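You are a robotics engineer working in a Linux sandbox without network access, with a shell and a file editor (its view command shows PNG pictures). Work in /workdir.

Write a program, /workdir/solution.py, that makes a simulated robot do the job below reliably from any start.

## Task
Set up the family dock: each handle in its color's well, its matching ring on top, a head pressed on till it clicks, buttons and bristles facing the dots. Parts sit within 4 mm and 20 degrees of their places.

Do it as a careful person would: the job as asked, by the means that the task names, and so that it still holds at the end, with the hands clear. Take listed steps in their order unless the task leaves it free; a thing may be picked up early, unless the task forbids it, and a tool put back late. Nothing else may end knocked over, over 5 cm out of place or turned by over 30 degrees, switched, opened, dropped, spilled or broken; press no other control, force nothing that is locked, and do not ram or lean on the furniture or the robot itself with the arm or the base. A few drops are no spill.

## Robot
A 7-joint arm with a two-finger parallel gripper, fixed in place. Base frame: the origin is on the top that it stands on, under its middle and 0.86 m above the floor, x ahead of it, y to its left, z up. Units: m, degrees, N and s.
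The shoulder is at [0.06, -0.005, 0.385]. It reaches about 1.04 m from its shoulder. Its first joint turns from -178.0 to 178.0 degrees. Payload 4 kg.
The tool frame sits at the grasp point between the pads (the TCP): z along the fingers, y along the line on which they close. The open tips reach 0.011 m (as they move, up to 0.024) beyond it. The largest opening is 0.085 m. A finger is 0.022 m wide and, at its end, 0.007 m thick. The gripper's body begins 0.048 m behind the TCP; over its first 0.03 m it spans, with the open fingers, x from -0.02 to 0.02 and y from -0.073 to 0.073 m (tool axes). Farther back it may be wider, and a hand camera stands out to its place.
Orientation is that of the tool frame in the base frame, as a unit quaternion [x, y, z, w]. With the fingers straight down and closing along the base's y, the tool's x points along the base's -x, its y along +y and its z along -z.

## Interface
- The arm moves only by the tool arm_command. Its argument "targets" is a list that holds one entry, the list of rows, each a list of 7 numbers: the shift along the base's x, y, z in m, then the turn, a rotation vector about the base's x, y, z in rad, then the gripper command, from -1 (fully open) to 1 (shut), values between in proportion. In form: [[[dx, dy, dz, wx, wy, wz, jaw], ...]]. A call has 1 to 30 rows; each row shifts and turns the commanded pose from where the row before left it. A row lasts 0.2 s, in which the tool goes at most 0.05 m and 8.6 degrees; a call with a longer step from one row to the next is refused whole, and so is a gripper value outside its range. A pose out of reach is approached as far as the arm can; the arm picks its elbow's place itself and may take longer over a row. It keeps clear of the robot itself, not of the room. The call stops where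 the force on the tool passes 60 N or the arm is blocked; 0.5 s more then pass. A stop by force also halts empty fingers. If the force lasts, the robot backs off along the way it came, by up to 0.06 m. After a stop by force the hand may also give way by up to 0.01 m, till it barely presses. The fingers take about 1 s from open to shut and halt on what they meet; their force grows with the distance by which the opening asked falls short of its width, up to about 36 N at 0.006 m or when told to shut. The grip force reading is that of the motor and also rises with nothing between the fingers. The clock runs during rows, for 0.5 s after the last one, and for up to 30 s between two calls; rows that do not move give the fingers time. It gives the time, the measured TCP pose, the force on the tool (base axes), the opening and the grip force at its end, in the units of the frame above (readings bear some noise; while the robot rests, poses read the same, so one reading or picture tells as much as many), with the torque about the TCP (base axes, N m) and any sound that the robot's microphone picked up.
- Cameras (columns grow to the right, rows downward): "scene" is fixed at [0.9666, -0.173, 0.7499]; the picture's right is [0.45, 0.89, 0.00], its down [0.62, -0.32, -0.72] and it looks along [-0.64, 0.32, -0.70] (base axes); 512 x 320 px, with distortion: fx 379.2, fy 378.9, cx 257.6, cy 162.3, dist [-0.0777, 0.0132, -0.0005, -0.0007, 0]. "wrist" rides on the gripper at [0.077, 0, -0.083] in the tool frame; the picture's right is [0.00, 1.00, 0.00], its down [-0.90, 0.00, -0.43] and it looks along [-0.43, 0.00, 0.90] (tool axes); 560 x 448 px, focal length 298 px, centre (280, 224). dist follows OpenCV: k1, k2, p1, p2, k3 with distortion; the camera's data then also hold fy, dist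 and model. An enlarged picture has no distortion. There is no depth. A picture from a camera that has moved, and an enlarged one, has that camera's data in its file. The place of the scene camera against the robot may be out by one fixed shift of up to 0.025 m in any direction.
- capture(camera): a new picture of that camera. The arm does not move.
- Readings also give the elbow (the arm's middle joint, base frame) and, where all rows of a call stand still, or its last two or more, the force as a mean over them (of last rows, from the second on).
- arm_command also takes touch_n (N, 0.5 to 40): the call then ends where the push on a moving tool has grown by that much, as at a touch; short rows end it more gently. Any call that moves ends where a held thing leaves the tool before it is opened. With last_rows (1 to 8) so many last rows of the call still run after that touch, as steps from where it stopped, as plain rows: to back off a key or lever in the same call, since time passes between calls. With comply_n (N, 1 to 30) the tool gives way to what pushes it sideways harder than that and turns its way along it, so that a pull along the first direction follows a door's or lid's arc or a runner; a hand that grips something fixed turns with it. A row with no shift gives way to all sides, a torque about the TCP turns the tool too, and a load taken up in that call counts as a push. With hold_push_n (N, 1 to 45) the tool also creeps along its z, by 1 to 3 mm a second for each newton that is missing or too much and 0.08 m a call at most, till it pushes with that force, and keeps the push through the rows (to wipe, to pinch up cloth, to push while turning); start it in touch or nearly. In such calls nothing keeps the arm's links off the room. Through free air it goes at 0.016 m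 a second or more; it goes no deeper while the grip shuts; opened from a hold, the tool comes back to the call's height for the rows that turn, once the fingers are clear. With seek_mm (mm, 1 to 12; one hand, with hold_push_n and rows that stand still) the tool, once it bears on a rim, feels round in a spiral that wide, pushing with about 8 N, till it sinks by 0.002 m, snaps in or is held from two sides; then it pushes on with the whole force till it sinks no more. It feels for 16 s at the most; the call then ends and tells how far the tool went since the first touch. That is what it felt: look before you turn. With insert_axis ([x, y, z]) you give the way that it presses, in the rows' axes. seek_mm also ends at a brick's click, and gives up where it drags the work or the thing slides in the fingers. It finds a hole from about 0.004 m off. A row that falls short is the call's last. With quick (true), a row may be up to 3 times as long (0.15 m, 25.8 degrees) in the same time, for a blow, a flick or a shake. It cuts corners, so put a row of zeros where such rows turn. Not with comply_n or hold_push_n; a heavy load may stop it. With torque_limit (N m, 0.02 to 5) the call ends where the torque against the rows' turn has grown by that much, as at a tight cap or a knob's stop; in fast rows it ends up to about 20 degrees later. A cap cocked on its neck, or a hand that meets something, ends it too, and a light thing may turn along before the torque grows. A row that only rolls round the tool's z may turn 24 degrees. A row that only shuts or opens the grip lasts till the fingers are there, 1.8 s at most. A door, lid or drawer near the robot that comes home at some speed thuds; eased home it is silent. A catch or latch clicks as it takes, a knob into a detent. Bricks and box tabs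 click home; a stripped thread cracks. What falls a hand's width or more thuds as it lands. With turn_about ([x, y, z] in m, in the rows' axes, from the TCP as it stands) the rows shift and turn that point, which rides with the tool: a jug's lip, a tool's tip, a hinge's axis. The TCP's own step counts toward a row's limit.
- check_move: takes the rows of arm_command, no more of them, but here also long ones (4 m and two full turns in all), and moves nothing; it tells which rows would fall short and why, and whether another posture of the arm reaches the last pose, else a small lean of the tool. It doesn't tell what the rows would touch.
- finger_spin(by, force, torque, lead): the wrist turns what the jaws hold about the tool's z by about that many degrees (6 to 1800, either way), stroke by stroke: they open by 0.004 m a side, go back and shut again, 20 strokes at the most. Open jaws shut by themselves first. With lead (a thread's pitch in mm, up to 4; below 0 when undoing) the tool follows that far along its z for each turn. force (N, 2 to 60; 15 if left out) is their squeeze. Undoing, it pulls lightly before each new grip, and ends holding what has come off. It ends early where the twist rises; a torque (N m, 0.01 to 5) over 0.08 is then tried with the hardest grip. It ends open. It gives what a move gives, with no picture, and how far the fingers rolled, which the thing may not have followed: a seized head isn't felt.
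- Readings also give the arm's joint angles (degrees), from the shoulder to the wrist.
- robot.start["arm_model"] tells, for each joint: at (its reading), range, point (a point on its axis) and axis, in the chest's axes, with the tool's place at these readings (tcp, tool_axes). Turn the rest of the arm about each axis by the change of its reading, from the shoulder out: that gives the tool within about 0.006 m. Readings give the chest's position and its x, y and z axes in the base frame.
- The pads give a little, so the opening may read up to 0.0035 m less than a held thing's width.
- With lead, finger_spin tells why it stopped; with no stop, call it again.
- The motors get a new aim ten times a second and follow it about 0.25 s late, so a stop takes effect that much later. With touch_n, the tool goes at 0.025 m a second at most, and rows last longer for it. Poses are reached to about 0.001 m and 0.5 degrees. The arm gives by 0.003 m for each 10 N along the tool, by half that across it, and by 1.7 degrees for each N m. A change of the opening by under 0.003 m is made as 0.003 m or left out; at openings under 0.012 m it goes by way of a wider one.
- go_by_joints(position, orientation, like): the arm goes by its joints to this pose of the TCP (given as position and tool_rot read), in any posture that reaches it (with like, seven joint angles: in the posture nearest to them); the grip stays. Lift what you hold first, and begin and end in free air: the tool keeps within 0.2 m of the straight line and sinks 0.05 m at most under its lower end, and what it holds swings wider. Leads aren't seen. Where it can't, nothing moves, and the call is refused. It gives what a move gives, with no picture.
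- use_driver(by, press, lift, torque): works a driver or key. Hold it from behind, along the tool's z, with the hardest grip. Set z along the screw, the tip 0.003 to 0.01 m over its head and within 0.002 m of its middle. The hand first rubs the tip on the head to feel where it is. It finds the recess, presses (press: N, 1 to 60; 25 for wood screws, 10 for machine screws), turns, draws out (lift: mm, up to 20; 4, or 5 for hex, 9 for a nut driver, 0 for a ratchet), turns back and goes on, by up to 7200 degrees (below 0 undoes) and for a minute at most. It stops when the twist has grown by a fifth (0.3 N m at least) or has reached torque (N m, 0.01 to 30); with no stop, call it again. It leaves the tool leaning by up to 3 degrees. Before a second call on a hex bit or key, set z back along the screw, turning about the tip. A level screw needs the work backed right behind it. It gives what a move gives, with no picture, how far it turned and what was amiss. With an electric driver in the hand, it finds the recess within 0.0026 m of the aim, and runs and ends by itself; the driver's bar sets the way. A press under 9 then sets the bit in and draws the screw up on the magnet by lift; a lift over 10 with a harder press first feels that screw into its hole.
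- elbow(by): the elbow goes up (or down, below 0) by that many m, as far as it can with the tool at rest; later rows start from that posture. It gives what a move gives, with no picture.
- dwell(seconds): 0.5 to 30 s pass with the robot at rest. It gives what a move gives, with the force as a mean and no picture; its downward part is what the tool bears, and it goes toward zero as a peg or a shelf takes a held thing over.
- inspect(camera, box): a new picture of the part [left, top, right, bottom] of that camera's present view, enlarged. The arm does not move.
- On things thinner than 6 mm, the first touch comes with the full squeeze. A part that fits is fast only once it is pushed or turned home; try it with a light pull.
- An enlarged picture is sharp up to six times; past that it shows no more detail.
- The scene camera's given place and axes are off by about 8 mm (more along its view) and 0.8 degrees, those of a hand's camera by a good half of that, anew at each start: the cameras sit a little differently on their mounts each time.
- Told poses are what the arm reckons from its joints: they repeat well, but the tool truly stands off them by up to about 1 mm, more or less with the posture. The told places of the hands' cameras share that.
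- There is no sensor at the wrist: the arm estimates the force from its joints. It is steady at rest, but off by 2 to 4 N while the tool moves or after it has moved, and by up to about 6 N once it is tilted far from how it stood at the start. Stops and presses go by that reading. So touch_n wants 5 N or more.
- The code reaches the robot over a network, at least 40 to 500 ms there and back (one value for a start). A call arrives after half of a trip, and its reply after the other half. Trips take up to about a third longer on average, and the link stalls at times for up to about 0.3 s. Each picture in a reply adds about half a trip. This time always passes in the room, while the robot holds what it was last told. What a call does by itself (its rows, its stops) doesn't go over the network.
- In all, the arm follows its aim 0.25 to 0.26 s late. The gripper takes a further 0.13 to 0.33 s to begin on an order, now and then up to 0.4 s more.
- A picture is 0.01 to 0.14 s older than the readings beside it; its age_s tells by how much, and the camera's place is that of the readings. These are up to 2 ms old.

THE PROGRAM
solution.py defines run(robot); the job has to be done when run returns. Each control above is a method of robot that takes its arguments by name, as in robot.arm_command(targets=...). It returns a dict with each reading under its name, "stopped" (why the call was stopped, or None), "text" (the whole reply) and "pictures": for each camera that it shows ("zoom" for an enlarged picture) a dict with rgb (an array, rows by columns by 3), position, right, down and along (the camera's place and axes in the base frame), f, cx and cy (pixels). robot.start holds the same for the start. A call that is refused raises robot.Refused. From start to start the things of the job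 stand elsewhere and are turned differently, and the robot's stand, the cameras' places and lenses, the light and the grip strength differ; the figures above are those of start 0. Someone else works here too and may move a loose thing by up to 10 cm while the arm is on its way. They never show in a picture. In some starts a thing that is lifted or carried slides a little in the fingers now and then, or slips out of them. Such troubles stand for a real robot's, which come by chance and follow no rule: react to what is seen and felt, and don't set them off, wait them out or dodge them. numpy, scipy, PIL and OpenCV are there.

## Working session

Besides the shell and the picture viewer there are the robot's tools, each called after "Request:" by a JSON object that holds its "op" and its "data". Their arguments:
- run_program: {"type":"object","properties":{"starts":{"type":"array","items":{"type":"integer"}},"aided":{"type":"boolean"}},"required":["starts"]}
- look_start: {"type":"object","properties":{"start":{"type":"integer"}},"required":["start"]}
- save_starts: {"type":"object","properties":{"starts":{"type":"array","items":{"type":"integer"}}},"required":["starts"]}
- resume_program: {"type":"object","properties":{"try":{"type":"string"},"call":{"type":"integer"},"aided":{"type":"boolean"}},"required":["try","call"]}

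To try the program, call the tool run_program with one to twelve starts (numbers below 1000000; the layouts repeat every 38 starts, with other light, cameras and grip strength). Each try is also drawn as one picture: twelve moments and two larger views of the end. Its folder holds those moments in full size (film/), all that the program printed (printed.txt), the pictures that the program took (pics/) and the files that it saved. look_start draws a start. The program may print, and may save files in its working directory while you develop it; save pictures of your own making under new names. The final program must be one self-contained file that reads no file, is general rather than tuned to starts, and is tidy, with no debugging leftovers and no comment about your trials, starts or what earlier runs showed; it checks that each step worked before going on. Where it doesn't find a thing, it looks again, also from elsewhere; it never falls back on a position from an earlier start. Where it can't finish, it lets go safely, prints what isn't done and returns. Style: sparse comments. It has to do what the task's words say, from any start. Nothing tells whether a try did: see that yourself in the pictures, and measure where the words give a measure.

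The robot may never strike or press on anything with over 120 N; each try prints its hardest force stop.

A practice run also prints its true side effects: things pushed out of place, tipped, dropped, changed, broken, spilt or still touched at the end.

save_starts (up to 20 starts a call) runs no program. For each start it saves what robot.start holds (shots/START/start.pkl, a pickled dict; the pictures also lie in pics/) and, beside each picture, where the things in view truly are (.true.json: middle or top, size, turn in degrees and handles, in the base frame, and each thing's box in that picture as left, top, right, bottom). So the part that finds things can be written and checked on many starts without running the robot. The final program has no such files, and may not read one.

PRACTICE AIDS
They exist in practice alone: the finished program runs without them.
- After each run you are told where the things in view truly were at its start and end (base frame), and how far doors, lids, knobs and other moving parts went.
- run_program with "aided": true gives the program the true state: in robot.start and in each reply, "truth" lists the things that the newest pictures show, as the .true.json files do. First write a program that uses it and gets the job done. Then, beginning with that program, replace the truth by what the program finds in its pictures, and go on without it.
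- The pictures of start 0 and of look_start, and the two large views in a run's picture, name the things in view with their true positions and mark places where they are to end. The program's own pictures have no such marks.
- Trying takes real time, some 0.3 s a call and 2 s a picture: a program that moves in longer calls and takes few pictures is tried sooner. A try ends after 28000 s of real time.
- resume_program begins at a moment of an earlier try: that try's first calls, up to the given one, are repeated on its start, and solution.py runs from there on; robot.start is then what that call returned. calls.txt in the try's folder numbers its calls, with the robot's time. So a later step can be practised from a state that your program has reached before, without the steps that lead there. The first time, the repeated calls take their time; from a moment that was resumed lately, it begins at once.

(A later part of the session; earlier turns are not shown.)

View /workdir/tmp/h.png

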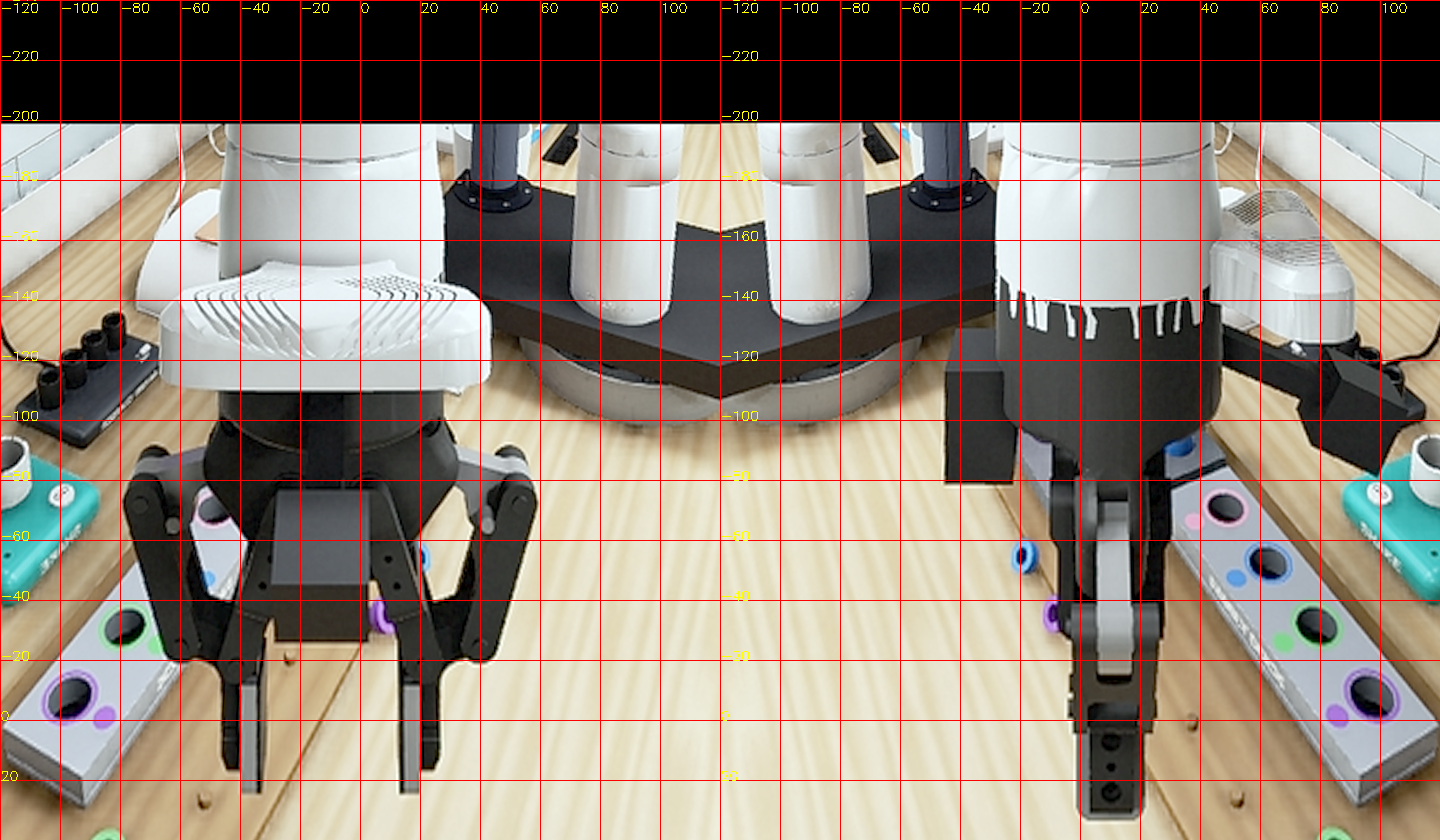

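```bash
cd /workdir; python3 -c "
import json
for s in (9,):
  d=json.load(open(f'shots/{s}/pics/000_scene.true.json'))
  print({k:v for k,v in d.items() if k!='things'})
  for t in d['things']: print(t)
for s in (12,15,20,21,22,29):
  d=json.load(open(f'shots/{s}/pics/000_scene.true.json'))
  for t in d['things']: 
    if 'ring' in t['name'] and t['tilt'] not in (0,180): print(s,t)
"; cat runs/011_start0/calls.txt | head; ls runs/011_start0 runs/010_start21; cat mont.py
```

```text
{'time_s': 0.0}
{'name': 'pink brush handle', 'centre': [0.113, 0.325, 0.084], 'size': [0.027, 0.027, 0.144], 'yaw': 45.0, 'tilt': 0, 'foot_top_z': [0.012, 0.156], 'box': [237, 114, 246, 146]}
{'name': 'pink marker ring', 'centre': [0.123, 0.244, 0.01], 'size': [0.022, 0.022, 0.008], 'yaw': 55.0, 'tilt': 90, 'foot_top_z': [-0.004, 0.025]}
{'name': 'blue brush handle', 'centre': [0.046, 0.392, 0.084], 'size': [0.027, 0.027, 0.144], 'yaw': 45.0, 'tilt': 0, 'foot_top_z': [0.012, 0.156], 'box': [265, 107, 273, 139]}
{'name': 'blue marker ring', 'centre': [0.399, 0.686, 0.004], 'size': [0.022, 0.022, 0.008], 'yaw': -65.0, 'tilt': 180, 'foot_top_z': [0.0, 0.008], 'box': [315, 265, 324, 275]}
{'name': 'green brush handle', 'centre': [0.0, 0.346, 0.084], 'size': [0.027, 0.027, 0.144], 'yaw': 45.0, 'tilt': 0, 'foot_top_z': [0.012, 0.156], 'box': [258, 93, 266, 125]}
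{'name': 'green marker ring', 'centre': [-0.002, 0.435, 0.004], 'size': [0.022, 0.022, 0.008], 'yaw': 6.0, 'tilt': 0, 'foot_top_z': [0.0, 0.008], 'box': [282, 132, 289, 138]}
{'name': 'purple brush handle', 'centre': [0.067, 0.279, 0.084], 'size': [0.027, 0.027, 0.144], 'yaw': 45.0, 'tilt': 0, 'foot_top_z': [0.012, 0.156], 'box': [230, 101, 239, 133]}
{'name': 'purple marker ring', 'centre': [0.356, 0.506, 0.016], 'size': [0.022, 0.022, 0.008], 'yaw': 80.0, 'tilt': 0, 'foot_top_z': [0.012, 0.02], 'box': [258, 223, 266, 232]}
{'name': 'new brush head', 'centre': [0.37, 0.55, 0.05], 'size': [0.016, 0.02, 0.075], 'yaw': 45.0, 'tilt': 0, 'foot_top_z': [0.012, 0.087], 'box': [272, 225, 279, 242]}
{'name': 'new brush head', 'centre': [0.416, 0.596, 0.05], 'size': [0.016, 0.02, 0.075], 'yaw': 45.0, 'tilt': 0, 'foot_top_z': [0.012, 0.087], 'box': [283, 248, 290, 264]}
{'name': 'new brush head', 'centre': [0.268, 0.651, 0.05], 'size': [0.016, 0.02, 0.075], 'yaw': 45.0, 'tilt': 0, 'foot_top_z': [0.012, 0.087], 'box': [320, 207, 330, 224]}
{'name': 'new brush head', 'centre': [0.314, 0.697, 0.05], 'size': [0.016, 0.02, 0.075], 'yaw': 45.0, 'tilt': 0, 'foot_top_z': [0.012, 0.087], 'box': [331, 228, 343, 245]}
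{'name': 'shaker start key', 'centre': [0.053, 0.562, 0.035], 'moves': 'slides', 'axis': [0.0, 0.0, -1.0], 'now': -0.0, 'shut_open': [0.0, 0.003], 'box': [313, 149, 320, 154]}
{'name': 'charger switch', 'centre': [-0.109, 0.477, 0.027], 'handles': [[-0.108, 0.476, 0.03]], 'moves': 'turns', 'axis': [-0.71, -0.71, 0.0], 'pivot': [-0.112, 0.479, 0.02], 'now': -0.0, 'shut_open': [0.0, 50.0]}
{'name': 'shaker cradle', 'centre': [0.033, 0.606, 0.049], 'moves': 'turns', 'axis': [-0.71, 0.71, 0.0], 'pivot': [0.033, 0.606, 0.037], 'now': -0.0, 'shut_open': [0.0, 8.0], 'box': [326, 140, 340, 156]}
{'name': 'brush washer plug', 'centre': [-0.203, 0.683, 0.192], 'size': [0.028, 0.04, 0.028], 'yaw': 45.0, 'tilt': 90, 'foot_top_z': [0.172, 0.212], 'box': [379, 69, 391, 83]}
12 {'name': 'green marker ring', 'centre': [0.366, 0.486, 0.01], 'size': [0.022, 0.022, 0.008], 'yaw': 56.0, 'tilt': 90, 'foot_top_z': [-0.004, 0.025], 'box': [285, 240, 294, 248]}
12 {'name': 'purple marker ring', 'centre': [0.466, 0.593, 0.012], 'size': [0.022, 0.022, 0.008], 'yaw': -133.0, 'tilt': 58, 'foot_top_z': [-0.001, 0.024], 'box': [336, 272, 346, 282]}
15 {'name': 'pink marker ring', 'centre': [0.595, 0.305, 0.01], 'size': [0.022, 0.022, 0.008], 'yaw': -177.0, 'tilt': 90, 'foot_top_z': [-0.004, 0.025], 'box': [133, 212, 140, 221]}
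20 {'name': 'purple marker ring', 'centre': [0.557, 0.356, 0.01], 'size': [0.022, 0.022, 0.008], 'yaw': 172.0, 'tilt': 90, 'foot_top_z': [-0.004, 0.025], 'box': [320, 210, 326, 218]}
21 {'name': 'purple marker ring', 'centre': [0.329, 0.353, 0.01], 'size': [0.022, 0.022, 0.008], 'yaw': 169.0, 'tilt': 90, 'foot_top_z': [-0.004, 0.025], 'box': [334, 155, 337, 163]}
22 {'name': 'purple marker ring', 'centre': [0.217, 0.351, 0.011], 'size': [0.022, 0.022, 0.008], 'yaw': 141.0, 'tilt': 63, 'foot_top_z': [-0.004, 0.026], 'box': [195, 265, 203, 275]}
29 {'name': 'blue marker ring', 'centre': [0.707, 0.191, 0.011], 'size': [0.022, 0.022, 0.008], 'yaw': -147.0, 'tilt': 50, 'foot_top_z': [-0.003, 0.024], 'box': [349, 277, 360, 289]}
1 0.1 s inspect
2 7.1 s go_by_joints
3 8.7 s go_by_joints
4 10.5 s arm_command
5 10.5 s inspect
6 10.6 s capture
7 11.5 s go_by_joints
8 12.8 s arm_command
9 12.9 s inspect
10 13.0 s capture
runs/010_start21:
calls.txt
film
film.png
pics
printed.txt
solution.py

runs/011_start0:
calls.txt
film
film.png
hand.pkl
pics
printed.txt
solution.py
import sys,glob
from PIL import Image, ImageDraw
def mont(files,out,cols=3,scale=1.0):
    ims=[Image.open(f).convert('RGB') for f in files]
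    w=int(max(i.width for i in ims)*scale);h=int(max(i.height for i in ims)*scale)
    W=Image.new('RGB',(w*cols,h*((len(ims)+cols-1)//cols)))
    for j,(i,f) in enumerate(zip(ims,files)):
        i=i.resize((int(i.width*scale),int(i.height*scale)),Image.LANCZOS); ImageDraw.Draw(i).text((3,3),f.split('/')[-1],fill=(255,0,0))
        W.paste(i,((j%cols)*w,(j//cols)*h))
    W.save(out)
if __name__=='__main__':
    mont(sys.argv[4:],sys.argv[1],int(sys.argv[2]),float(sys.argv[3]))
```

```bash
cd /workdir; ls runs/005_start0/pics | grep png; python3 mont.py tmp/m1.png 3 0.8 runs/005_start0/pics/*zoom.png
```

```text
000_scene.png
000_wrist.png
005_wrist.png
006_zoom.png
007_zoom.png
008_zoom.png
010_wrist.png
011_zoom.png
012_zoom.png
015_wrist.png
016_zoom.png
017_zoom.png
018_zoom.png
023_wrist.png
024_zoom.png
025_zoom.png
026_zoom.png
030_wrist.png
031_zoom.png
033_wrist.png
034_zoom.png
037_wrist.png
038_zoom.png
039_zoom.png
040_scene.png
```

View /workdir/tmp/m1.png

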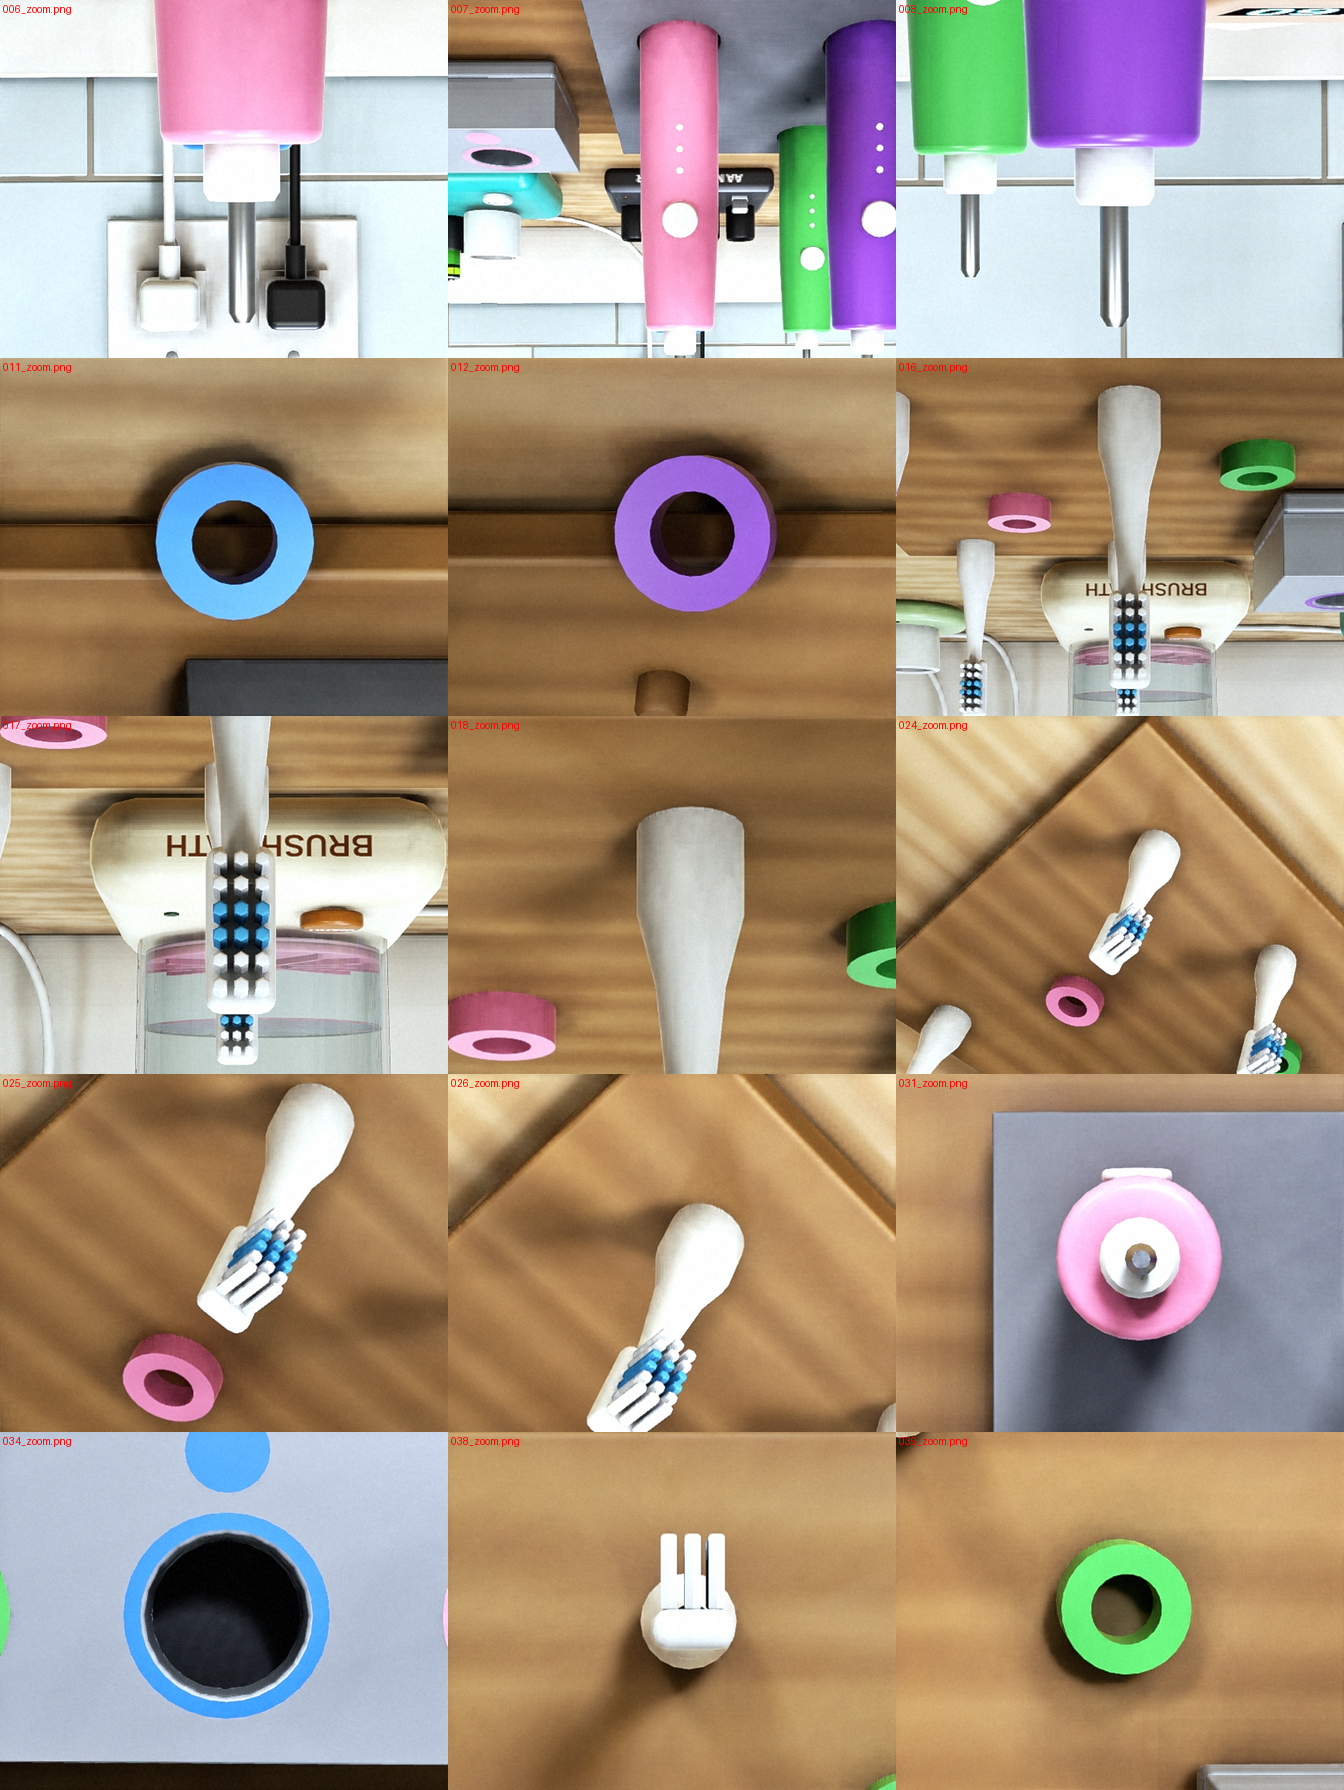

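```bash
mkdir -p /workdir/src; cd /workdir/src; cat > a_base.py <<'E'
"""Sets up the family dock: handles into their wells, rings onto the handles, heads pressed on.

Lengths are in mm and angles in degrees. The board's frame has x along the dock and -y towards the dots.
"""
import itertools

import cv2
import numpy as np
from scipy.optimize import least_squares
from scipy.spatial.transform import Rotation

X, Y, Z = np.eye(3)

BOARD_TOP, TRAY_TOP, DOCK_TOP, WELL_FLOOR = 12.0, 30.0, 44.0, 22.0
WELLS = np.array([[x, 40.0, DOCK_TOP] for x in (-84, -28, 28, 84)])
DOTS = WELLS - 29.05 * Y
RIM_RADIUS, BORE_RADIUS, DOT_RADIUS = 18.0, 14.0, 7.35
HUES = {'pink': 328.0, 'blue': 212.0, 'green': 125.0, 'purple': 275.0}

# Outlines of the parts as (height over the foot, radius).
PROFILES = {
    'handle': np.array([(0, 0), (0, 13.5), (85, 13.5), (117, 11.8), (118, 10.8), (118, 5.5), (126, 5.5),
                        (126, 2), (144, 2), (144, 0)], float),
    'ring': np.array([(0, 6), (0, 11), (8, 11), (8, 6), (0, 6)], float),
    'head': np.array([(0, 0), (0, 8), (16, 8), (30, 4.6), (51, 3.3), (75, 3.3), (75, 0)], float),
}
SEATS = {'handle': WELL_FLOOR, 'ring': WELL_FLOOR + 118, 'head': WELL_FLOOR + 126}

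# What the hand keeps off, in the board's frame: x, y, half length, half width, rounding, top, slack.
FIXTURES = np.array([
    (0, 0, 2000, 2000, 0, 0, 3),
    (0, 0, 270, 100, 0, BOARD_TOP, 3),
    (-202.5, 2.5, 65.5, 80.5, 0, TRAY_TOP, 2),
    (0, 32.7, 118, 33, 0, DOCK_TOP, 2),
    *[(x, -67, 0, 0, 5, 22, 2) for x in (-80, -30, 20, 70)],
    (-20, 320, 55, 178, 0, 60, 0),
    (0, 350, 2000, 170, 0, 110, 0),
    (160, 320, 65, 178, 0, 150, 0),
    (-600, 310, 305, 200, 0, 100, 0),
    (0, 700, 2000, 460, 0, 2000, 0),
], float)


class Trouble(Exception):
    """A step did not come out as it should."""


def unit(v):
    return v / (np.linalg.norm(v, axis=-1, keepdims=True) + 1e-12)


def turn(axis, degrees):
    return Rotation.from_rotvec(np.asarray(axis, float) * degrees, degrees=True).as_matrix()


def rotvec(R):
    return Rotation.from_matrix(R).as_rotvec(degrees=True)


def angle(a, b):
    return np.degrees(np.arccos(np.clip(unit(a) @ unit(b), -1, 1)))


def azimuth(v):
    return np.degrees(np.arctan2(v[1], v[0]))


def wrap(degrees):
    return (degrees + 180) % 360 - 180


def swing(a, b):
    """The shortest rotation that takes direction a to b."""
    return turn(unit(np.cross(a, b)), angle(a, b))


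def downward(yaw, pitch=0.0):
    """Fingers down with the camera towards yaw; pitch swings the fingers towards the camera's side."""
    return turn(Z, yaw) @ turn(X, 180) @ turn(Y, pitch)


class Pose:
    def __init__(self, p, R=None):
        self.p = np.array(p, float)
        self.R = np.eye(3) if R is None else R

    def __matmul__(self, other):
        if isinstance(other, Pose):
            return Pose(self @ other.p, self.R @ other.R)
        return np.asarray(other) @ self.R.T + self.p

    def __add__(self, shift):
        return Pose(self.p + shift, self.R)

    def inv(self):
        return Pose(-self.p @ self.R, self.R.T)

    @property
    def axis(self):
        return self.R[:, 2]


class Part:
    """A handle, ring or head. Its pose has the foot as origin, z along its axis and -y as its face."""

    def __init__(self, kind, colour, pose):
        self.kind, self.colour, self.pose = kind, colour, pose
        self.profile = PROFILES[kind]
        self.length, self.radius = self.profile.max(0)
        self.seated = False

    def __str__(self):
        return f'{self.colour} {self.kind}'

    @property
    def centre(self):
        return self.pose @ (self.length / 2 * Z)

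    @property
    def tilt(self):
        return angle(self.pose.axis, Z)


E
cat > b_arm.py <<'E'
# ---------------------------------------------------------------- the arm

SHOULDER = np.array([60.0, 0.0, 385.0])
UPPER_ARM, FOREARM, WRIST_TO_TCP = 420.8, 314.3, 309.5


def tip_reach(opening):
    return np.sqrt(57.5 ** 2 - (opening / 2 - 5.5) ** 2) - 33


def hand_boxes(opening):
    """The hand as boxes (low corner, high corner) in the tool's frame."""
    w, e = opening / 2, tip_reach(opening)
    finger = [(-11, w, e - 38, 11, w + 7.5, e), (-11.5, w + 3, e - 40, 11.5, w + 13, e - 8),
              (-14.5, w, e - 52, 14.5, w + 33, e - 34), (-20, w, -50, 20, w + 20, e - 38),
              (-10, w, -50, 10, w + 42, e - 50), (-20, 12, -95, 20, 73, -50)]
    body = [(-20, -14, -95, 20, 14, -62), (-38, -25, -140, 38, 25, -82), (-27, -45, -140, 27, 45, -82),
            (-56, -18, -128, -30, 18, -82), (62, -15, -124, 106, 15, -80), (36, -15, -132, 62, 15, -108),
            (36, -52, -178, 82, 52, -126), (-46, -46, -370, 46, 46, -140)]
    other = [(a, -e_, c, d, -b, f) for a, b, c, d, e_, f in finger]
    return np.array(finger + other + body).reshape(-1, 2, 3)


def hand_points(opening):
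    points = []
    for low, high in hand_boxes(opening):
        step = 7 if high[2] > -60 else 12 if high[2] > -135 else 30
        grid = np.array(list(itertools.product(*[np.linspace(a, b, int((b - a) / step) + 2)
                                                 for a, b in zip(low, high)])))
        rim = (np.isclose(grid, low) | np.isclose(grid, high)).sum(1) >= 2
        points.append(grid[rim | np.isclose(grid[:, 2], high[2])])
    return np.vstack(points)


def wrist_of(pose):
    return pose.p - WRIST_TO_TCP * pose.axis - SHOULDER


def spin_of(pose):
    """The hand's turn from camera-outward; the last joint ends near 180."""
    return wrap(azimuth(swing(pose.axis, -Z) @ pose.R[:, 0]) - azimuth(wrist_of(pose)))


def reachable(pose):
    wrist = wrist_of(pose)
    span, out = np.linalg.norm(wrist), np.hypot(*wrist[:2])
    if not 255 < span < 722 or out < 170 or abs(spin_of(pose)) > 150:
        return False
    bend = np.degrees(np.arccos((span ** 2 + FOREARM ** 2 - UPPER_ARM ** 2) / (2 * span * FOREARM)))
    return angle(turn(unit(np.cross(Z, wrist)), bend) @ wrist, pose.axis) < 108


def line(a, b, step=40.0):
    w = rotvec(b.R @ a.R.T)
    n = int(max(np.linalg.norm(b.p - a.p) / step, np.linalg.norm(w) / 8)) + 1
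    return [Pose(a.p + (b.p - a.p) * t, turn(w, t) @ a.R) for t in np.arange(1, n + 1) / n]


def sweep(a, b):
    """A way from a to b that goes round the base and never turns the wrist through its end."""
    def split(pose):
        out = pose.p - SHOULDER
        around = azimuth(out)
        spin = spin_of(pose) + wrap(azimuth(wrist_of(pose)) - around)
        return np.r_[around, np.hypot(*out[:2]), pose.p[2], spin, turn(Z, -around) @ rotvec(swing(-Z, pose.axis))]

    def join(q):
        R = turn(Z, q[0])
        return Pose(SHOULDER * [1, 1, 0] + R @ [q[1], 0, q[2]], R @ turn(q[4:], 1) @ downward(q[3]))

    q, d = split(a), split(b) - split(a)
    length = np.linalg.norm([np.radians(d[0]) * max(q[1], q[1] + d[1]), d[1], d[2]])
    n = int(max(length / 40, (abs(d[0] + d[3]) + np.linalg.norm(d[4:])) / 7.5, abs(d[0]) / 6)) + 1
    return [join(q + d * t) for t in np.arange(1, n + 1) / n]


def within_reach(pose):
    """The pose, drawn in towards the base if the arm is too short for it."""
    while np.linalg.norm(wrist_of(pose)) > 715 and np.hypot(*wrist_of(pose)[:2]) > 200:
        pose = pose + -4 * unit(wrist_of(pose) * [1, 1, 0])
    return pose


class Arm:
    def __init__(self, robot):
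        self.robot = robot
        self._read(robot.start)
        self.aim = self.pose
        self.opening = self.width if robot.start['grasp_force'] < 10 else 0.0
        self.heard = ''

    def _read(self, reply):
        self.pose = Pose(1e3 * np.array(reply['position']), Rotation.from_quat(reply['tool_rot']).as_matrix())
        self.width = 1e3 * reply['gripper_width']
        self.force = np.array(reply['wrist_force'])
        self.joints = np.array(reply['joint angles'])

    def _rows(self, path):
        jaw = float(np.clip(1 - 2 * self.opening / 85.3, -1, 1))
        return [[*((b.p - a.p) / 1e3).tolist(), *np.radians(rotvec(b.R @ a.R.T)).tolist(), jaw]
                for a, b in zip([self.aim] + path, path)]

    def follow(self, path, **options):
        """Runs through the poses; gives why it stopped short, or None."""
        self.heard = ''
        for i in range(0, len(path), 30):
            piece = path[i:i + 30]
            reply = self.robot.arm_command(targets=[self._rows(piece)], **options)
            self._read(reply)
            self.heard += str(reply.get('heard', ''))
            stop = reply['stopped'] or next((key for key in reply if 'as far as the arm can' in key), None)
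            self.aim = self.pose if stop or 'hold_push_n' in options else piece[-1]
            if stop:
                return stop
        return None

    def move(self, pose, step=40.0, **options):
        return self.follow(line(self.aim, pose, step), **options)

    def settle_at(self, pose):
        """Goes to a near pose and takes out what the arm falls short by."""
        self.follow(line(self.aim, pose) + [pose])
        for _ in range(2):
            miss = pose.p - self.pose.p
            if not 0.45 < np.hypot(*miss[:2]) < 4:
                break
            self.follow([self.aim + miss] * 2)

    def grip(self, opening):
        self.opening = opening
        self.follow([self.aim])

    def can_follow(self, path):
        coarse = path[len(path) % 2 == 0::2] if len(path) > 30 else path
        return 'would fall short' not in self.robot.check_move(targets=[self._rows(coarse[:30])])

    def unwind(self, pose):
        """Goes to the pose by the joints, elbow up."""
        like = [-azimuth(wrist_of(pose)), 45, 0, 70, 0, 65, spin_of(pose)]
        like[0] = -like[0]
        try:
            self._read(self.robot.go_by_joints(position=(pose.p / 1e3).tolist(), like=[float(q) for q in like],
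                                               orientation=Rotation.from_matrix(pose.R).as_quat().tolist()))
        except self.robot.Refused as refusal:
            raise Trouble(f'no posture reaches the pose ({refusal})')
        self.aim = self.pose

    def travel(self, goal, level):
        """Rises to the level, crosses over and comes down to the goal."""
        up = within_reach(self.aim + max(level - self.aim.p[2], 0) * Z)
        over = within_reach(goal + max(level - goal.p[2], 0) * Z)
        rise = line(self.aim, up) + [up]
        rest = sweep(up, over) + [over] + line(over, goal) + [goal]
        if np.abs(self.joints[[2, 4]]).max() > 70 or not self.can_follow(rise + rest):
            stop = self.follow(rise)
            if not stop:
                self.unwind(over + 20 * Z if reachable(over + 20 * Z) else over)
                stop = self.follow(line(self.aim, goal) + [goal])
        else:
            stop = self.follow(rise + rest)
        if stop or np.linalg.norm(self.pose.p - goal.p) > 6:
            raise Trouble(f'the arm did not arrive ({stop})')


E
cat > d_plan.py <<'E'
# ---------------------------------------------------------------- planning grasps

OPENINGS = {'handle': 40.0, 'ring': 32.0, 'head': 30.0}
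HELD_WIDTHS = {'handle': 24.0, 'ring': 22.0, 'head': 15.0}
LEAST_ROOM, AMPLE_ROOM = 3.5, 9.0


def columns(part, board):
    """Upright posts that cover the part, as rows like those of FIXTURES."""
    pose = board.inv() @ part.pose
    if part.kind == 'ring':
        x, y, z = pose @ (4 * Z)
        return [(x, y, 0, 0, 11.5, 2 * z if z < 12 else z + 4, 1)]
    spots = ([(0, 0, h, 13.5) for h in range(10, 111, 20)] + [(0, 0, 138, 6)] if part.kind == 'handle'
             else [(0, 0, 8, 8), (0, 0, 30, 6), (0, -4, 52, 10), (0, -4, 67, 10)])
    if part.tilt < 10:
        spots = spots[-2:] if part.kind == 'handle' else spots[::3]
    return [(*(pose @ spot[:3])[:2], 0, 0, spot[3], (pose @ spot[:3])[2] + min(spot[3], 8), 0) for spot in spots]


class Room:
    """Tells how clear of the fixtures and of the given parts the hand is."""

    def __init__(self, board, parts):
        self.to_board = board.inv()
        self.posts = np.array([*FIXTURES, *(row for part in parts for row in columns(part, board))])
        self.hands = {}

    @staticmethod
    def distance(points, posts):
        q = np.abs(points[:, None, :2] - posts[:, :2]) - posts[:, 2:4]
        side = np.hypot(*np.maximum(q, 0).transpose(2, 0, 1)) + np.minimum(q.max(2), 0) - posts[:, 4]
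        above = points[:, 2:] - posts[:, 5]
        return np.hypot(np.maximum(side, 0), np.maximum(above, 0)) + np.minimum(np.maximum(side, above), 0)

    def cost(self, tool, opening, closed):
        """Grows as the hand comes near to things; infinite where it can't be."""
        if not reachable(tool):
            return np.inf
        if opening not in self.hands:
            self.hands[opening] = hand_points(opening) + (tip_reach(closed) - tip_reach(opening)) * Z
        tool = self.to_board @ tool
        posts = self.posts[self.distance(tool.p[None] * [1, 1, 0], self.posts)[0] < 260]
        room = self.distance(tool @ self.hands[opening], posts).min(0) + posts[:, 6]
        if room.min() < LEAST_ROOM:
            return np.inf
        wanted = np.where(posts[:, 5] > BOARD_TOP, AMPLE_ROOM, LEAST_ROOM + 1)
        return 3 * np.maximum(wanted - room, 0).max()

    def base_clear(self, tool):
        return np.hypot(*(tool.p[:2])) > 0


def grasps(part, board):
    """Ways to hold the part as (cost, tool pose, opening, width when shut)."""
    axis, width = part.pose.axis, HELD_WIDTHS[part.kind]
    if part.kind == 'ring':
        first = board.R[:, 0] if part.tilt < 15 else unit(np.cross(Z, axis))
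        first = unit(first - axis * (first @ axis))
        closings = [(turn(axis, a) @ first, width) for a in range(0, 360, 15)]
        if part.tilt > 70:
            closings += [(axis, 8.0), (-axis, 8.0)]
        depths = (2.7, 1.7, 0.7, -0.3) if part.tilt < 15 else (7, 5, 3)
        holds = [(1.5 * (depths[0] - d) + 0.7 * abs(s), 4, d, s) for d in depths for s in (0, -3, 3, -6, 6)]
    else:
        first = part.pose.R[:, 0] if part.tilt < 45 else unit(np.cross(Z, axis))
        closings = [(turn(axis, a) @ first, width) for a in np.arange(0, 360, 22.5)]
        holds = [(0, 113, 24, 0)] if part.kind == 'handle' else [(0, 10, 4, 0)]
    found = []
    for (y, shut), pitch in itertools.product(closings, (0, -7.5, 7.5, -15, 15, -22, 22, -30, 30)):
        z = turn(y, pitch) @ unit(y * y[2] - Z)
        lean = angle(z, -Z)
        if lean > 36 or abs(y[2]) > 0.6:
            continue
        R = np.c_[np.cross(y, z), y, z]
        cost = 0.3 * lean
        if part.kind != 'ring':
            face = -part.pose.R[:, 1]
            if abs(face @ y) > 0.75:
                continue
            cost += 2 * (1 - face @ R[:, 0])
        opening = OPENINGS[part.kind] - width + shut
        for extra, height, depth, shift in holds:
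            p = part.pose @ (height * Z) + z * (depth - tip_reach(shut)) + R[:, 0] * shift
            found.append((cost + extra, Pose(p, R), opening, shut))
    return sorted(found, key=lambda grasp: grasp[0])


def upright(hold):
    """A ring's pose in the hand, with the face that is towards the hand as its top."""
    return hold if hold.axis[2] < 0 else hold @ Pose(8 * Z, turn(X, 180))


def seatings(part, hold, seat):
    """Tool poses that put the held part in its seat, as (cost, tool pose)."""
    if part.kind == 'ring':
        hold = upright(hold)
    lean = angle(hold.axis, -Z)
    if lean > 33:
        return []
    turns = [(0, a) for a in range(0, 360, 15)] if part.kind == 'ring' else [(0, 0), (8, -8), (8, 8)]
    tools = [(cost, seat @ Pose([0, 0, 0], turn(Z, a)) @ hold.inv()) for cost, a in turns]
    liked = seat.R @ [0.7, -0.7, 0]
    return sorted(((0.3 * lean + cost + 1 - tool.R[:, 0] @ liked, tool) for cost, tool in tools), key=lambda t: t[0])


def layings(hold, spot):
    """Tool poses that lay the held ring on the spot, or tip it so far that it settles flat."""
    hold = upright(hold)
    off = angle(hold.axis, -Z)
    lean = min(off, 38)
    R = downward(0) @ turn(unit(np.cross(hold.axis, -Z)), lean)
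    rest = np.radians(off - lean)
    centre = spot + (4 * np.cos(rest) + 11 * np.sin(rest)) * Z
    return [(0.2 * lean + gap, Pose(centre + gap * Z - turn(Z, a) @ R @ (hold @ (4 * Z)), turn(Z, a) @ R))
            for gap in (0.5, 3, 6, 9) for a in range(0, 360, 30)]


def best_of(options, room, opening, shut, bound=np.inf):
    """The cheapest of the (cost, tool pose) options with the room counted in; they come cheapest first."""
    best = (bound, None)
    for cost, tool in options:
        if cost >= best[0]:
            break
        cost += room.cost(tool, opening, shut)
        if cost < best[0]:
            best = (cost, tool)
    return best


def plan_grasp(part, board, here, there, endings):
    """The best (cost, tool pose, opening, width) that also allows one of endings(hold), or None."""
    best, bound = None, np.inf
    for cost, tool, opening, shut in grasps(part, board):
        if cost >= bound:
            break
        if not reachable(tool) or not reachable(tool + 30 * Z):
            continue
        options = endings(tool.inv() @ part.pose)
        if not options or cost + options[0][0] >= bound:
            continue
        cost += here.cost(tool, opening, shut)
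        if cost < bound:
            more, ending = best_of(options, there, opening, shut, bound - cost)
            if ending is not None:
                bound = cost + more
                best = (bound, tool, opening, shut)
    return best


E
cd ..; cat > tmp/tplan.py <<'E'
import sys,json,time,re
src=''.join(open(f'/workdir/src/{n}.py').read() for n in ('a_base','b_arm','d_plan')); exec(src)
np.set_printoptions(suppress=True,precision=1)
def layout(s):
    L={}
    for c in ('scene','wrist'):
        for t in json.load(open(f'/workdir/shots/{s}/pics/000_{c}.true.json'))['things']:
            if 'yaw' in t and t['name'] not in L: L[t['name']]=t
    p=L['pink brush handle']; R=turn(Z,p['yaw']); B=Pose(np.array([*p['centre'][:2],0])*1e3-R@[-170,-45,0],R)
    parts=[Part('handle',c,B@Pose([*xy,12])) for c,xy in zip(HUES,[(-170,-45),(-170,50),(-235,50),(-235,-45)])]
    parts+=[Part('head','white',B@Pose([*xy,12])) for xy in [(170,-67.5),(235,-67.5),(170,76.5),(235,76.5)]]
    for c in HUES:
        t=L.get(c+' marker ring')
        if not t: continue
        b=B.inv()@(np.array(t['centre'])*1e3); a=Z
        if t['tilt']==90: a=turn(Z,10)@X
        elif t['tilt'] not in (0,180):
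            o=np.sign(b[1])*Y if abs(b[1])>100 else np.sign(b[0])*X
            a=o*np.sin(np.radians(t['tilt']))+Z*np.cos(np.radians(t['tilt']))
        parts.append(Part('ring',c,B@Pose(b-4*a,swing(Z,a))))
    return B,parts
def desc(B,part,g):
    if g is None: return 'NONE'
    t=B.inv()@g[1]; h=g[1].inv()@part.centre
    return f"c{g[0]:.0f} yaw{azimuth(t.R[:,0]):.0f} lean{angle(t.axis,-Z):.0f} x{h[0]:.0f} w{g[3]:.0f}"
if __name__=='__main__':
  print(len(hand_points(30)))
  for s in map(int,sys.argv[1:]):
    B,parts=layout(s); t0=time.time()
    seat=lambda p,i: B@Pose([*WELLS[i][:2],SEATS[p.kind]])
    idx={c:i for i,c in enumerate(HUES)}
    oth=lambda p:[q for q in parts if q is not p]
    spot=B@np.array([0,-155,0.])
    early={p:plan_grasp(p,B,Room(B,oth(p)),Room(B,oth(p)),lambda h:layings(h,spot)) for p in parts[8:]}
    out=[]
    for p in parts[:4]:
        r=Room(B,oth(p)); g=plan_grasp(p,B,r,r,lambda h:seatings(p,h,seat(p,idx[p.colour]))); out.append(desc(B,p,g)); p.pose=seat(p,idx[p.colour])
    print(s,'handles',out)
    for p in parts[8:]:
        r=Room(B,oth(p)); g=plan_grasp(p,B,r,r,lambda h:seatings(p,h,seat(p,idx[p.colour])))
        g2=plan_grasp(p,B,r,r,lambda h:layings(h,spot))
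        print('   ',p,B.inv()@p.centre,round(p.tilt),'| direct',desc(B,p,g),'| late',desc(B,p,g2),'| early',desc(B,p,early[p]))
    parts=parts[:8]; out=[]
    for i,p in enumerate(parts[4:][::-1]):
        r=Room(B,oth(p)); g=plan_grasp(p,B,r,r,lambda h:seatings(p,h,seat(p,i))); out.append(desc(B,p,g)); p.pose=seat(p,i)
    print('    heads',out,round(time.time()-t0,1))
E
python3 tmp/tplan.py 0 2 9 12
```

```text
1331
0 handles ['c1 yaw-45 lean0 x0 w24', 'c1 yaw-45 lean0 x0 w24', 'c1 yaw-45 lean0 x0 w24', 'c9 yaw45 lean8 x5 w24']
    pink ring [209.  20.  16.] 0 | direct c17 yaw-105 lean0 x0 w22 | late c1 yaw75 lean0 x0 w22 | early c1 yaw75 lean0 x0 w22
    blue ring [-145. -107.   10.] 49 | direct NONE | late c17 yaw90 lean8 x6 w22 | early c22 yaw-90 lean8 x-6 w22
    green ring [131. -28.  16.] 0 | direct c17 yaw-90 lean0 x0 w22 | late c1 yaw-30 lean0 x0 w22 | early c1 yaw-30 lean0 x0 w22
    purple ring [ -89. -106.   11.] 53 | direct NONE | late c19 yaw90 lean0 x6 w22 | early c19 yaw90 lean0 x6 w22
    heads ['c1 yaw-45 lean0 x0 w15', 'c10 yaw-45 lean15 x-7 w15', 'c3 yaw-45 lean0 x0 w15', 'c3 yaw-45 lean0 x0 w15'] 60.2
2 handles ['c1 yaw-45 lean0 x0 w24', 'c1 yaw-45 lean0 x0 w24', 'c1 yaw-45 lean0 x0 w24', 'c9 yaw45 lean8 x5 w24']
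    pink ring [250.   7.  16.] 0 | direct c17 yaw-105 lean0 x0 w22 | late c1 yaw75 lean0 x0 w22 | early c1 yaw75 lean0 x0 w22
    blue ring [-162.  112.    4.] 0 | direct c18 yaw-90 lean0 x3 w22 | late c3 yaw-90 lean0 x3 w22 | early NONE
    green ring [ 54. 111.   4.] 0 | direct NONE | late NONE | early c9 yaw-90 lean8 x3 w22
    purple ring [-266.  114.    4.] 0 | direct c42 yaw120 lean15 x3 w22 | late c28 yaw-45 lean15 x3 w22 | early NONE
    heads ['c1 yaw-45 lean0 x0 w15', 'c10 yaw-45 lean15 x-7 w15', 'c3 yaw-45 lean0 x0 w15', 'c3 yaw-45 lean0 x0 w15'] 155.3
9 handles ['c1 yaw-45 lean0 x0 w24', 'c1 yaw-45 lean0 x0 w24', 'c1 yaw-45 lean0 x0 w24', 'c1 yaw-45 lean0 x0 w24']
    pink ring [-220.2 -109.3   10. ] 90 | direct NONE | late c24 yaw100 lean8 x6 w8 | early NONE
    blue ring [287.5   8.    4. ] 0 | direct c36 yaw-15 lean15 x-6 w22 | late c18 yaw-15 lean15 x-6 w22 | early c18 yaw-15 lean15 x-6 w22
    green ring [-173.5  114.1    4. ] 0 | direct c17 yaw-90 lean0 x0 w22 | late c1 yaw-90 lean0 x0 w22 | early NONE
    purple ring [129.8 -88.8  16. ] 0 | direct c17 yaw-135 lean0 x0 w22 | late c1 yaw45 lean0 x0 w22 | early c1 yaw45 lean0 x0 w22
    heads ['c17 yaw45 lean8 x4 w15', 'c10 yaw-45 lean15 x-7 w15', 'c3 yaw-45 lean0 x0 w15', 'c3 yaw-45 lean0 x0 w15'] 69.6
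12 handles ['c1 yaw-45 lean0 x0 w24', 'c1 yaw-45 lean0 x0 w24', 'c1 yaw-45 lean0 x0 w24', 'c1 yaw-45 lean0 x0 w24']
    pink ring [-85.1 -97.3  16. ] 0 | direct c17 yaw-105 lean0 x0 w22 | late c1 yaw75 lean0 x0 w22 | early c1 yaw75 lean0 x0 w22
    blue ring [ 129.8 -112.9    4. ] 0 | direct c17 yaw90 lean0 x0 w22 | late c1 yaw-90 lean0 x0 w22 | early c1 yaw-90 lean0 x0 w22
    green ring [  72.5 -110.8   10. ] 90 | direct NONE | late c18 yaw100 lean0 x6 w8 | early c18 yaw100 lean0 x6 w8
    purple ring [ 218.9 -105.8   12. ] 58 | direct NONE | late c17 yaw90 lean0 x6 w22 | early c17 yaw90 lean0 x6 w22
    heads ['NONE', 'NONE', 'c18 yaw45 lean8 x4 w15', 'c3 yaw-45 lean0 x0 w15'] 74.8
```

```bash
cd /workdir; python3 - <<'E'
s=open('src/d_plan.py').read()
a=s.index('LEAST_ROOM, AMPLE_ROOM'); b=s.index('def grasps(')
new='''MARGINS, CRAMP_COSTS = (3.5, 5.0, 7.0, 10.0), (np.inf, 16.0, 8.0, 3.0)
MAP_LOW, MAP_SIZE = np.array([-600, -450]), np.array([1200, 750])


def posts_of(part, board):
    """Upright posts that cover the part, as rows like those of FIXTURES."""
    pose = board.inv() @ part.pose
    if part.kind == 'ring':
        x, y, z = pose @ (4 * Z)
        return [(x, y, 0, 0, 11, z + (4 if part.tilt < 15 else 11), 2)]
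    spots = ([(0, 0, h, 13.5) for h in range(10, 111, 10)] + [(0, 0, 125, 6), (0, 0, 140, 4)] if part.kind == 'handle'
             else [(0, 0, 8, 8), (0, 0, 22, 7), (0, 0, 36, 5), (0, -4.5, 56, 9), (0, -4.5, 68, 9)])
    return [(*(pose @ spot[:3])[:2], 0, 0, spot[3], (pose @ spot[:3])[2] + spot[3] * 0.8, 0) for spot in spots]


def raise_posts(maps, posts):
    """Enters the posts, grown by each of the margins, in the height maps."""
    for x, y, half_x, half_y, rounding, top, slack in posts:
        extent = np.array([half_x, half_y]) + rounding + MARGINS[-1]
        low, high = (np.clip([x, y] + s * extent - MAP_LOW + (s > 0), 0, MAP_SIZE).astype(int) for s in (-1, 1))
        dx = np.maximum(np.abs(np.arange(low[0], high[0]) + MAP_LOW[0] - x) - half_x, 0)
        dy = np.maximum(np.abs(np.arange(low[1], high[1]) + MAP_LOW[1] - y) - half_y, 0)
        side = np.maximum(np.hypot(dx[:, None], dy) - rounding, 0)
        for heights, margin in zip(maps[:, low[0]:high[0], low[1]:high[1]], MARGINS):
            over = margin - slack if top > BOARD_TOP else min(margin, 4.2) - slack
            np.maximum(heights, np.where(side < margin - slack, top + over, 0), out=heights)
    return maps


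@functools.cache
def fixture_maps():
    return raise_posts(np.zeros((len(MARGINS), *MAP_SIZE), np.float32), FIXTURES)


class Room:
    """Tells how near the hand comes to the fixtures and to the given parts."""

    def __init__(self, board, parts):
        self.to_board = board.inv()
        self.maps = raise_posts(fixture_maps().copy(), [post for part in parts for post in posts_of(part, board)])

    def cost(self, tool, opening, shut):
        """Grows as the room gets tight; infinite where the hand can't be."""
        points = (self.to_board @ tool) @ hand_points(opening, shut)
        i, j = np.clip(np.rint(points[:, :2] - MAP_LOW).astype(int), 0, MAP_SIZE - 1).T
        hits = (points[:, 2] < self.maps[:, i, j]).any(1)
        cost = CRAMP_COSTS[hits.argmax()] if hits.any() else 0.0
        return cost if cost < np.inf and reachable(tool) else np.inf


'''
s=s[:a]+new+s[b:]
s=s.replace("if lean > 33:","if lean > 25:")
a=s.index('def plan_grasp(')
s=s[:a]+'''def plan_grasp(part, board, here, there, endings):
    """The best (cost, tool pose, opening, width) that also allows one of endings(hold), or None."""
    best, bound, known = None, np.inf, {}
    for cost, tool, opening, shut in grasps(part, board):
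        if cost >= bound:
            break
        cost += here.cost(tool, opening, shut)
        if cost >= bound or not reachable(tool + 30 * Z):
            continue
        hold = tool.inv() @ part.pose
        key = tuple(np.round([*hold.p, *(50 * hold.axis), *(50 * hold.R[:, 1] * (part.kind != 'ring'))]))
        if key not in known:
            known[key] = best_of(endings(hold), there, opening, shut)[0]
        if cost + known[key] < bound:
            bound = cost + known[key]
            best = (bound, tool, opening, shut)
    return best


'''
s=s.replace("def best_of(options, room, opening, shut, bound=np.inf):","def best_of(options, room, opening, shut):").replace("best = (bound, None)\n    for cost, tool in options","best = (np.inf, None)\n    for cost, tool in options")
open('src/d_plan.py','w').write(s)
s=open('src/b_arm.py').read()
s=s.replace("def hand_points(opening):\n    points = []","@functools.cache\ndef hand_points(opening, shut):\n    \"\"\"Points on the open hand, as far forward as its fingers get in shutting.\"\"\"\n    points = []").replace("return np.vstack(points)","return np.vstack(points) + (tip_reach(shut) - tip_reach(opening)) * Z")
open('src/b_arm.py','w').write(s)
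s=open('src/a_base.py').read()
s=s.replace("import itertools","import functools\nimport itertools")
open('src/a_base.py','w').write(s)
s=open('tmp/tplan.py').read()
s=s.replace("hand_points(30)","hand_points(30,20)")
s=s.replace("""r=Room(B,oth(p)); g=plan_grasp(p,B,r,r,lambda h:seatings(p,h,seat(p,idx[p.colour])))
        g2""","""r=Room(B,oth(p)); r2=Room(B,[q for q in oth(p) if q is not parts[idx[p.colour]]]); g=plan_grasp(p,B,r,r2,lambda h:seatings(p,h,seat(p,idx[p.colour]))) if p.tilt<15 else None
        if g and g[0]<8: continue
        g2""")
a=s.index("    for i,p in enumerate(parts[4:][::-1])"); b=s.index("    print('    heads'")
s=s[:a]+'''    left=parts[4:]
    for i in (3,2,1,0):
        gs=[(plan_grasp(p,B,Room(B,oth(p)),Room(B,[q for q in oth(p) if q is not parts[i]]),lambda h:seatings(p,h,seat(p,i))),p) for p in left]
        g,p=min(gs,key=lambda t:t[0][0] if t[0] else 1e9); left.remove(p)
        out.append(desc(B,p,g)); p.pose=seat(p,i)
'''+s[b:]
s=s.replace("print(s,'handles',out)","print(s,'handles',[o for o in out if not o.startswith('c1 ')])").replace("print('    heads',out,","print('    heads',[o for o in out if not o.startswith('c1 ')],")
open('tmp/tplan.py','w').write(s)
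E
python3 tmp/tplan.py 0 2 9 12
```

```text
1331
0 handles ['c8 yaw-45 lean8 x5 w24', 'c8 yaw-45 lean8 x5 w24', 'c10 yaw-45 lean15 x11 w24']
    blue ring [-145. -107.   10.] 49 | direct NONE | late c26 yaw90 lean0 x6 w22 | early c31 yaw-90 lean8 x-6 w22
    purple ring [ -89. -106.   11.] 53 | direct NONE | late c34 yaw90 lean8 x6 w22 | early c34 yaw90 lean8 x6 w22
    heads ['c24 yaw-45 lean8 x-4 w15'] 1.7
2 handles ['c8 yaw-45 lean8 x5 w24', 'c8 yaw-45 lean8 x5 w24', 'c12 yaw45 lean8 x5 w24']
    green ring [ 54. 111.   4.] 0 | direct NONE | late NONE | early c13 yaw-90 lean8 x6 w22
    purple ring [-266.  114.    4.] 0 | direct c30 yaw-45 lean15 x3 w22 | late c29 yaw-45 lean15 x3 w22 | early NONE
    heads ['c24 yaw-45 lean8 x-4 w15'] 3.7
9 handles ['c8 yaw-45 lean8 x5 w24', 'c8 yaw-45 lean8 x5 w24', 'c8 yaw-45 lean8 x5 w24']
    pink ring [-220.2 -109.3   10. ] 90 | direct NONE | late c39 yaw100 lean8 x6 w8 | early NONE
    blue ring [287.5   8.    4. ] 0 | direct c19 yaw-0 lean15 x-6 w22 | late c18 yaw-0 lean15 x-6 w22 | early c18 yaw-0 lean15 x-6 w22
    heads ['c17 yaw45 lean8 x4 w15', 'c24 yaw-45 lean8 x-4 w15'] 2.7
12 handles ['c8 yaw-45 lean8 x5 w24', 'c8 yaw-45 lean8 x5 w24', 'c8 yaw-45 lean8 x5 w24']
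    green ring [  72.5 -110.8   10. ] 90 | direct NONE | late c26 yaw100 lean0 x6 w8 | early c26 yaw100 lean0 x6 w8
    purple ring [ 218.9 -105.8   12. ] 58 | direct NONE | late c31 yaw90 lean0 x6 w22 | early c31 yaw90 lean0 x6 w22
    heads ['c5 yaw-45 lean8 x4 w15', 'c29 yaw45 lean15 x7 w15', 'NONE'] 1.5
```

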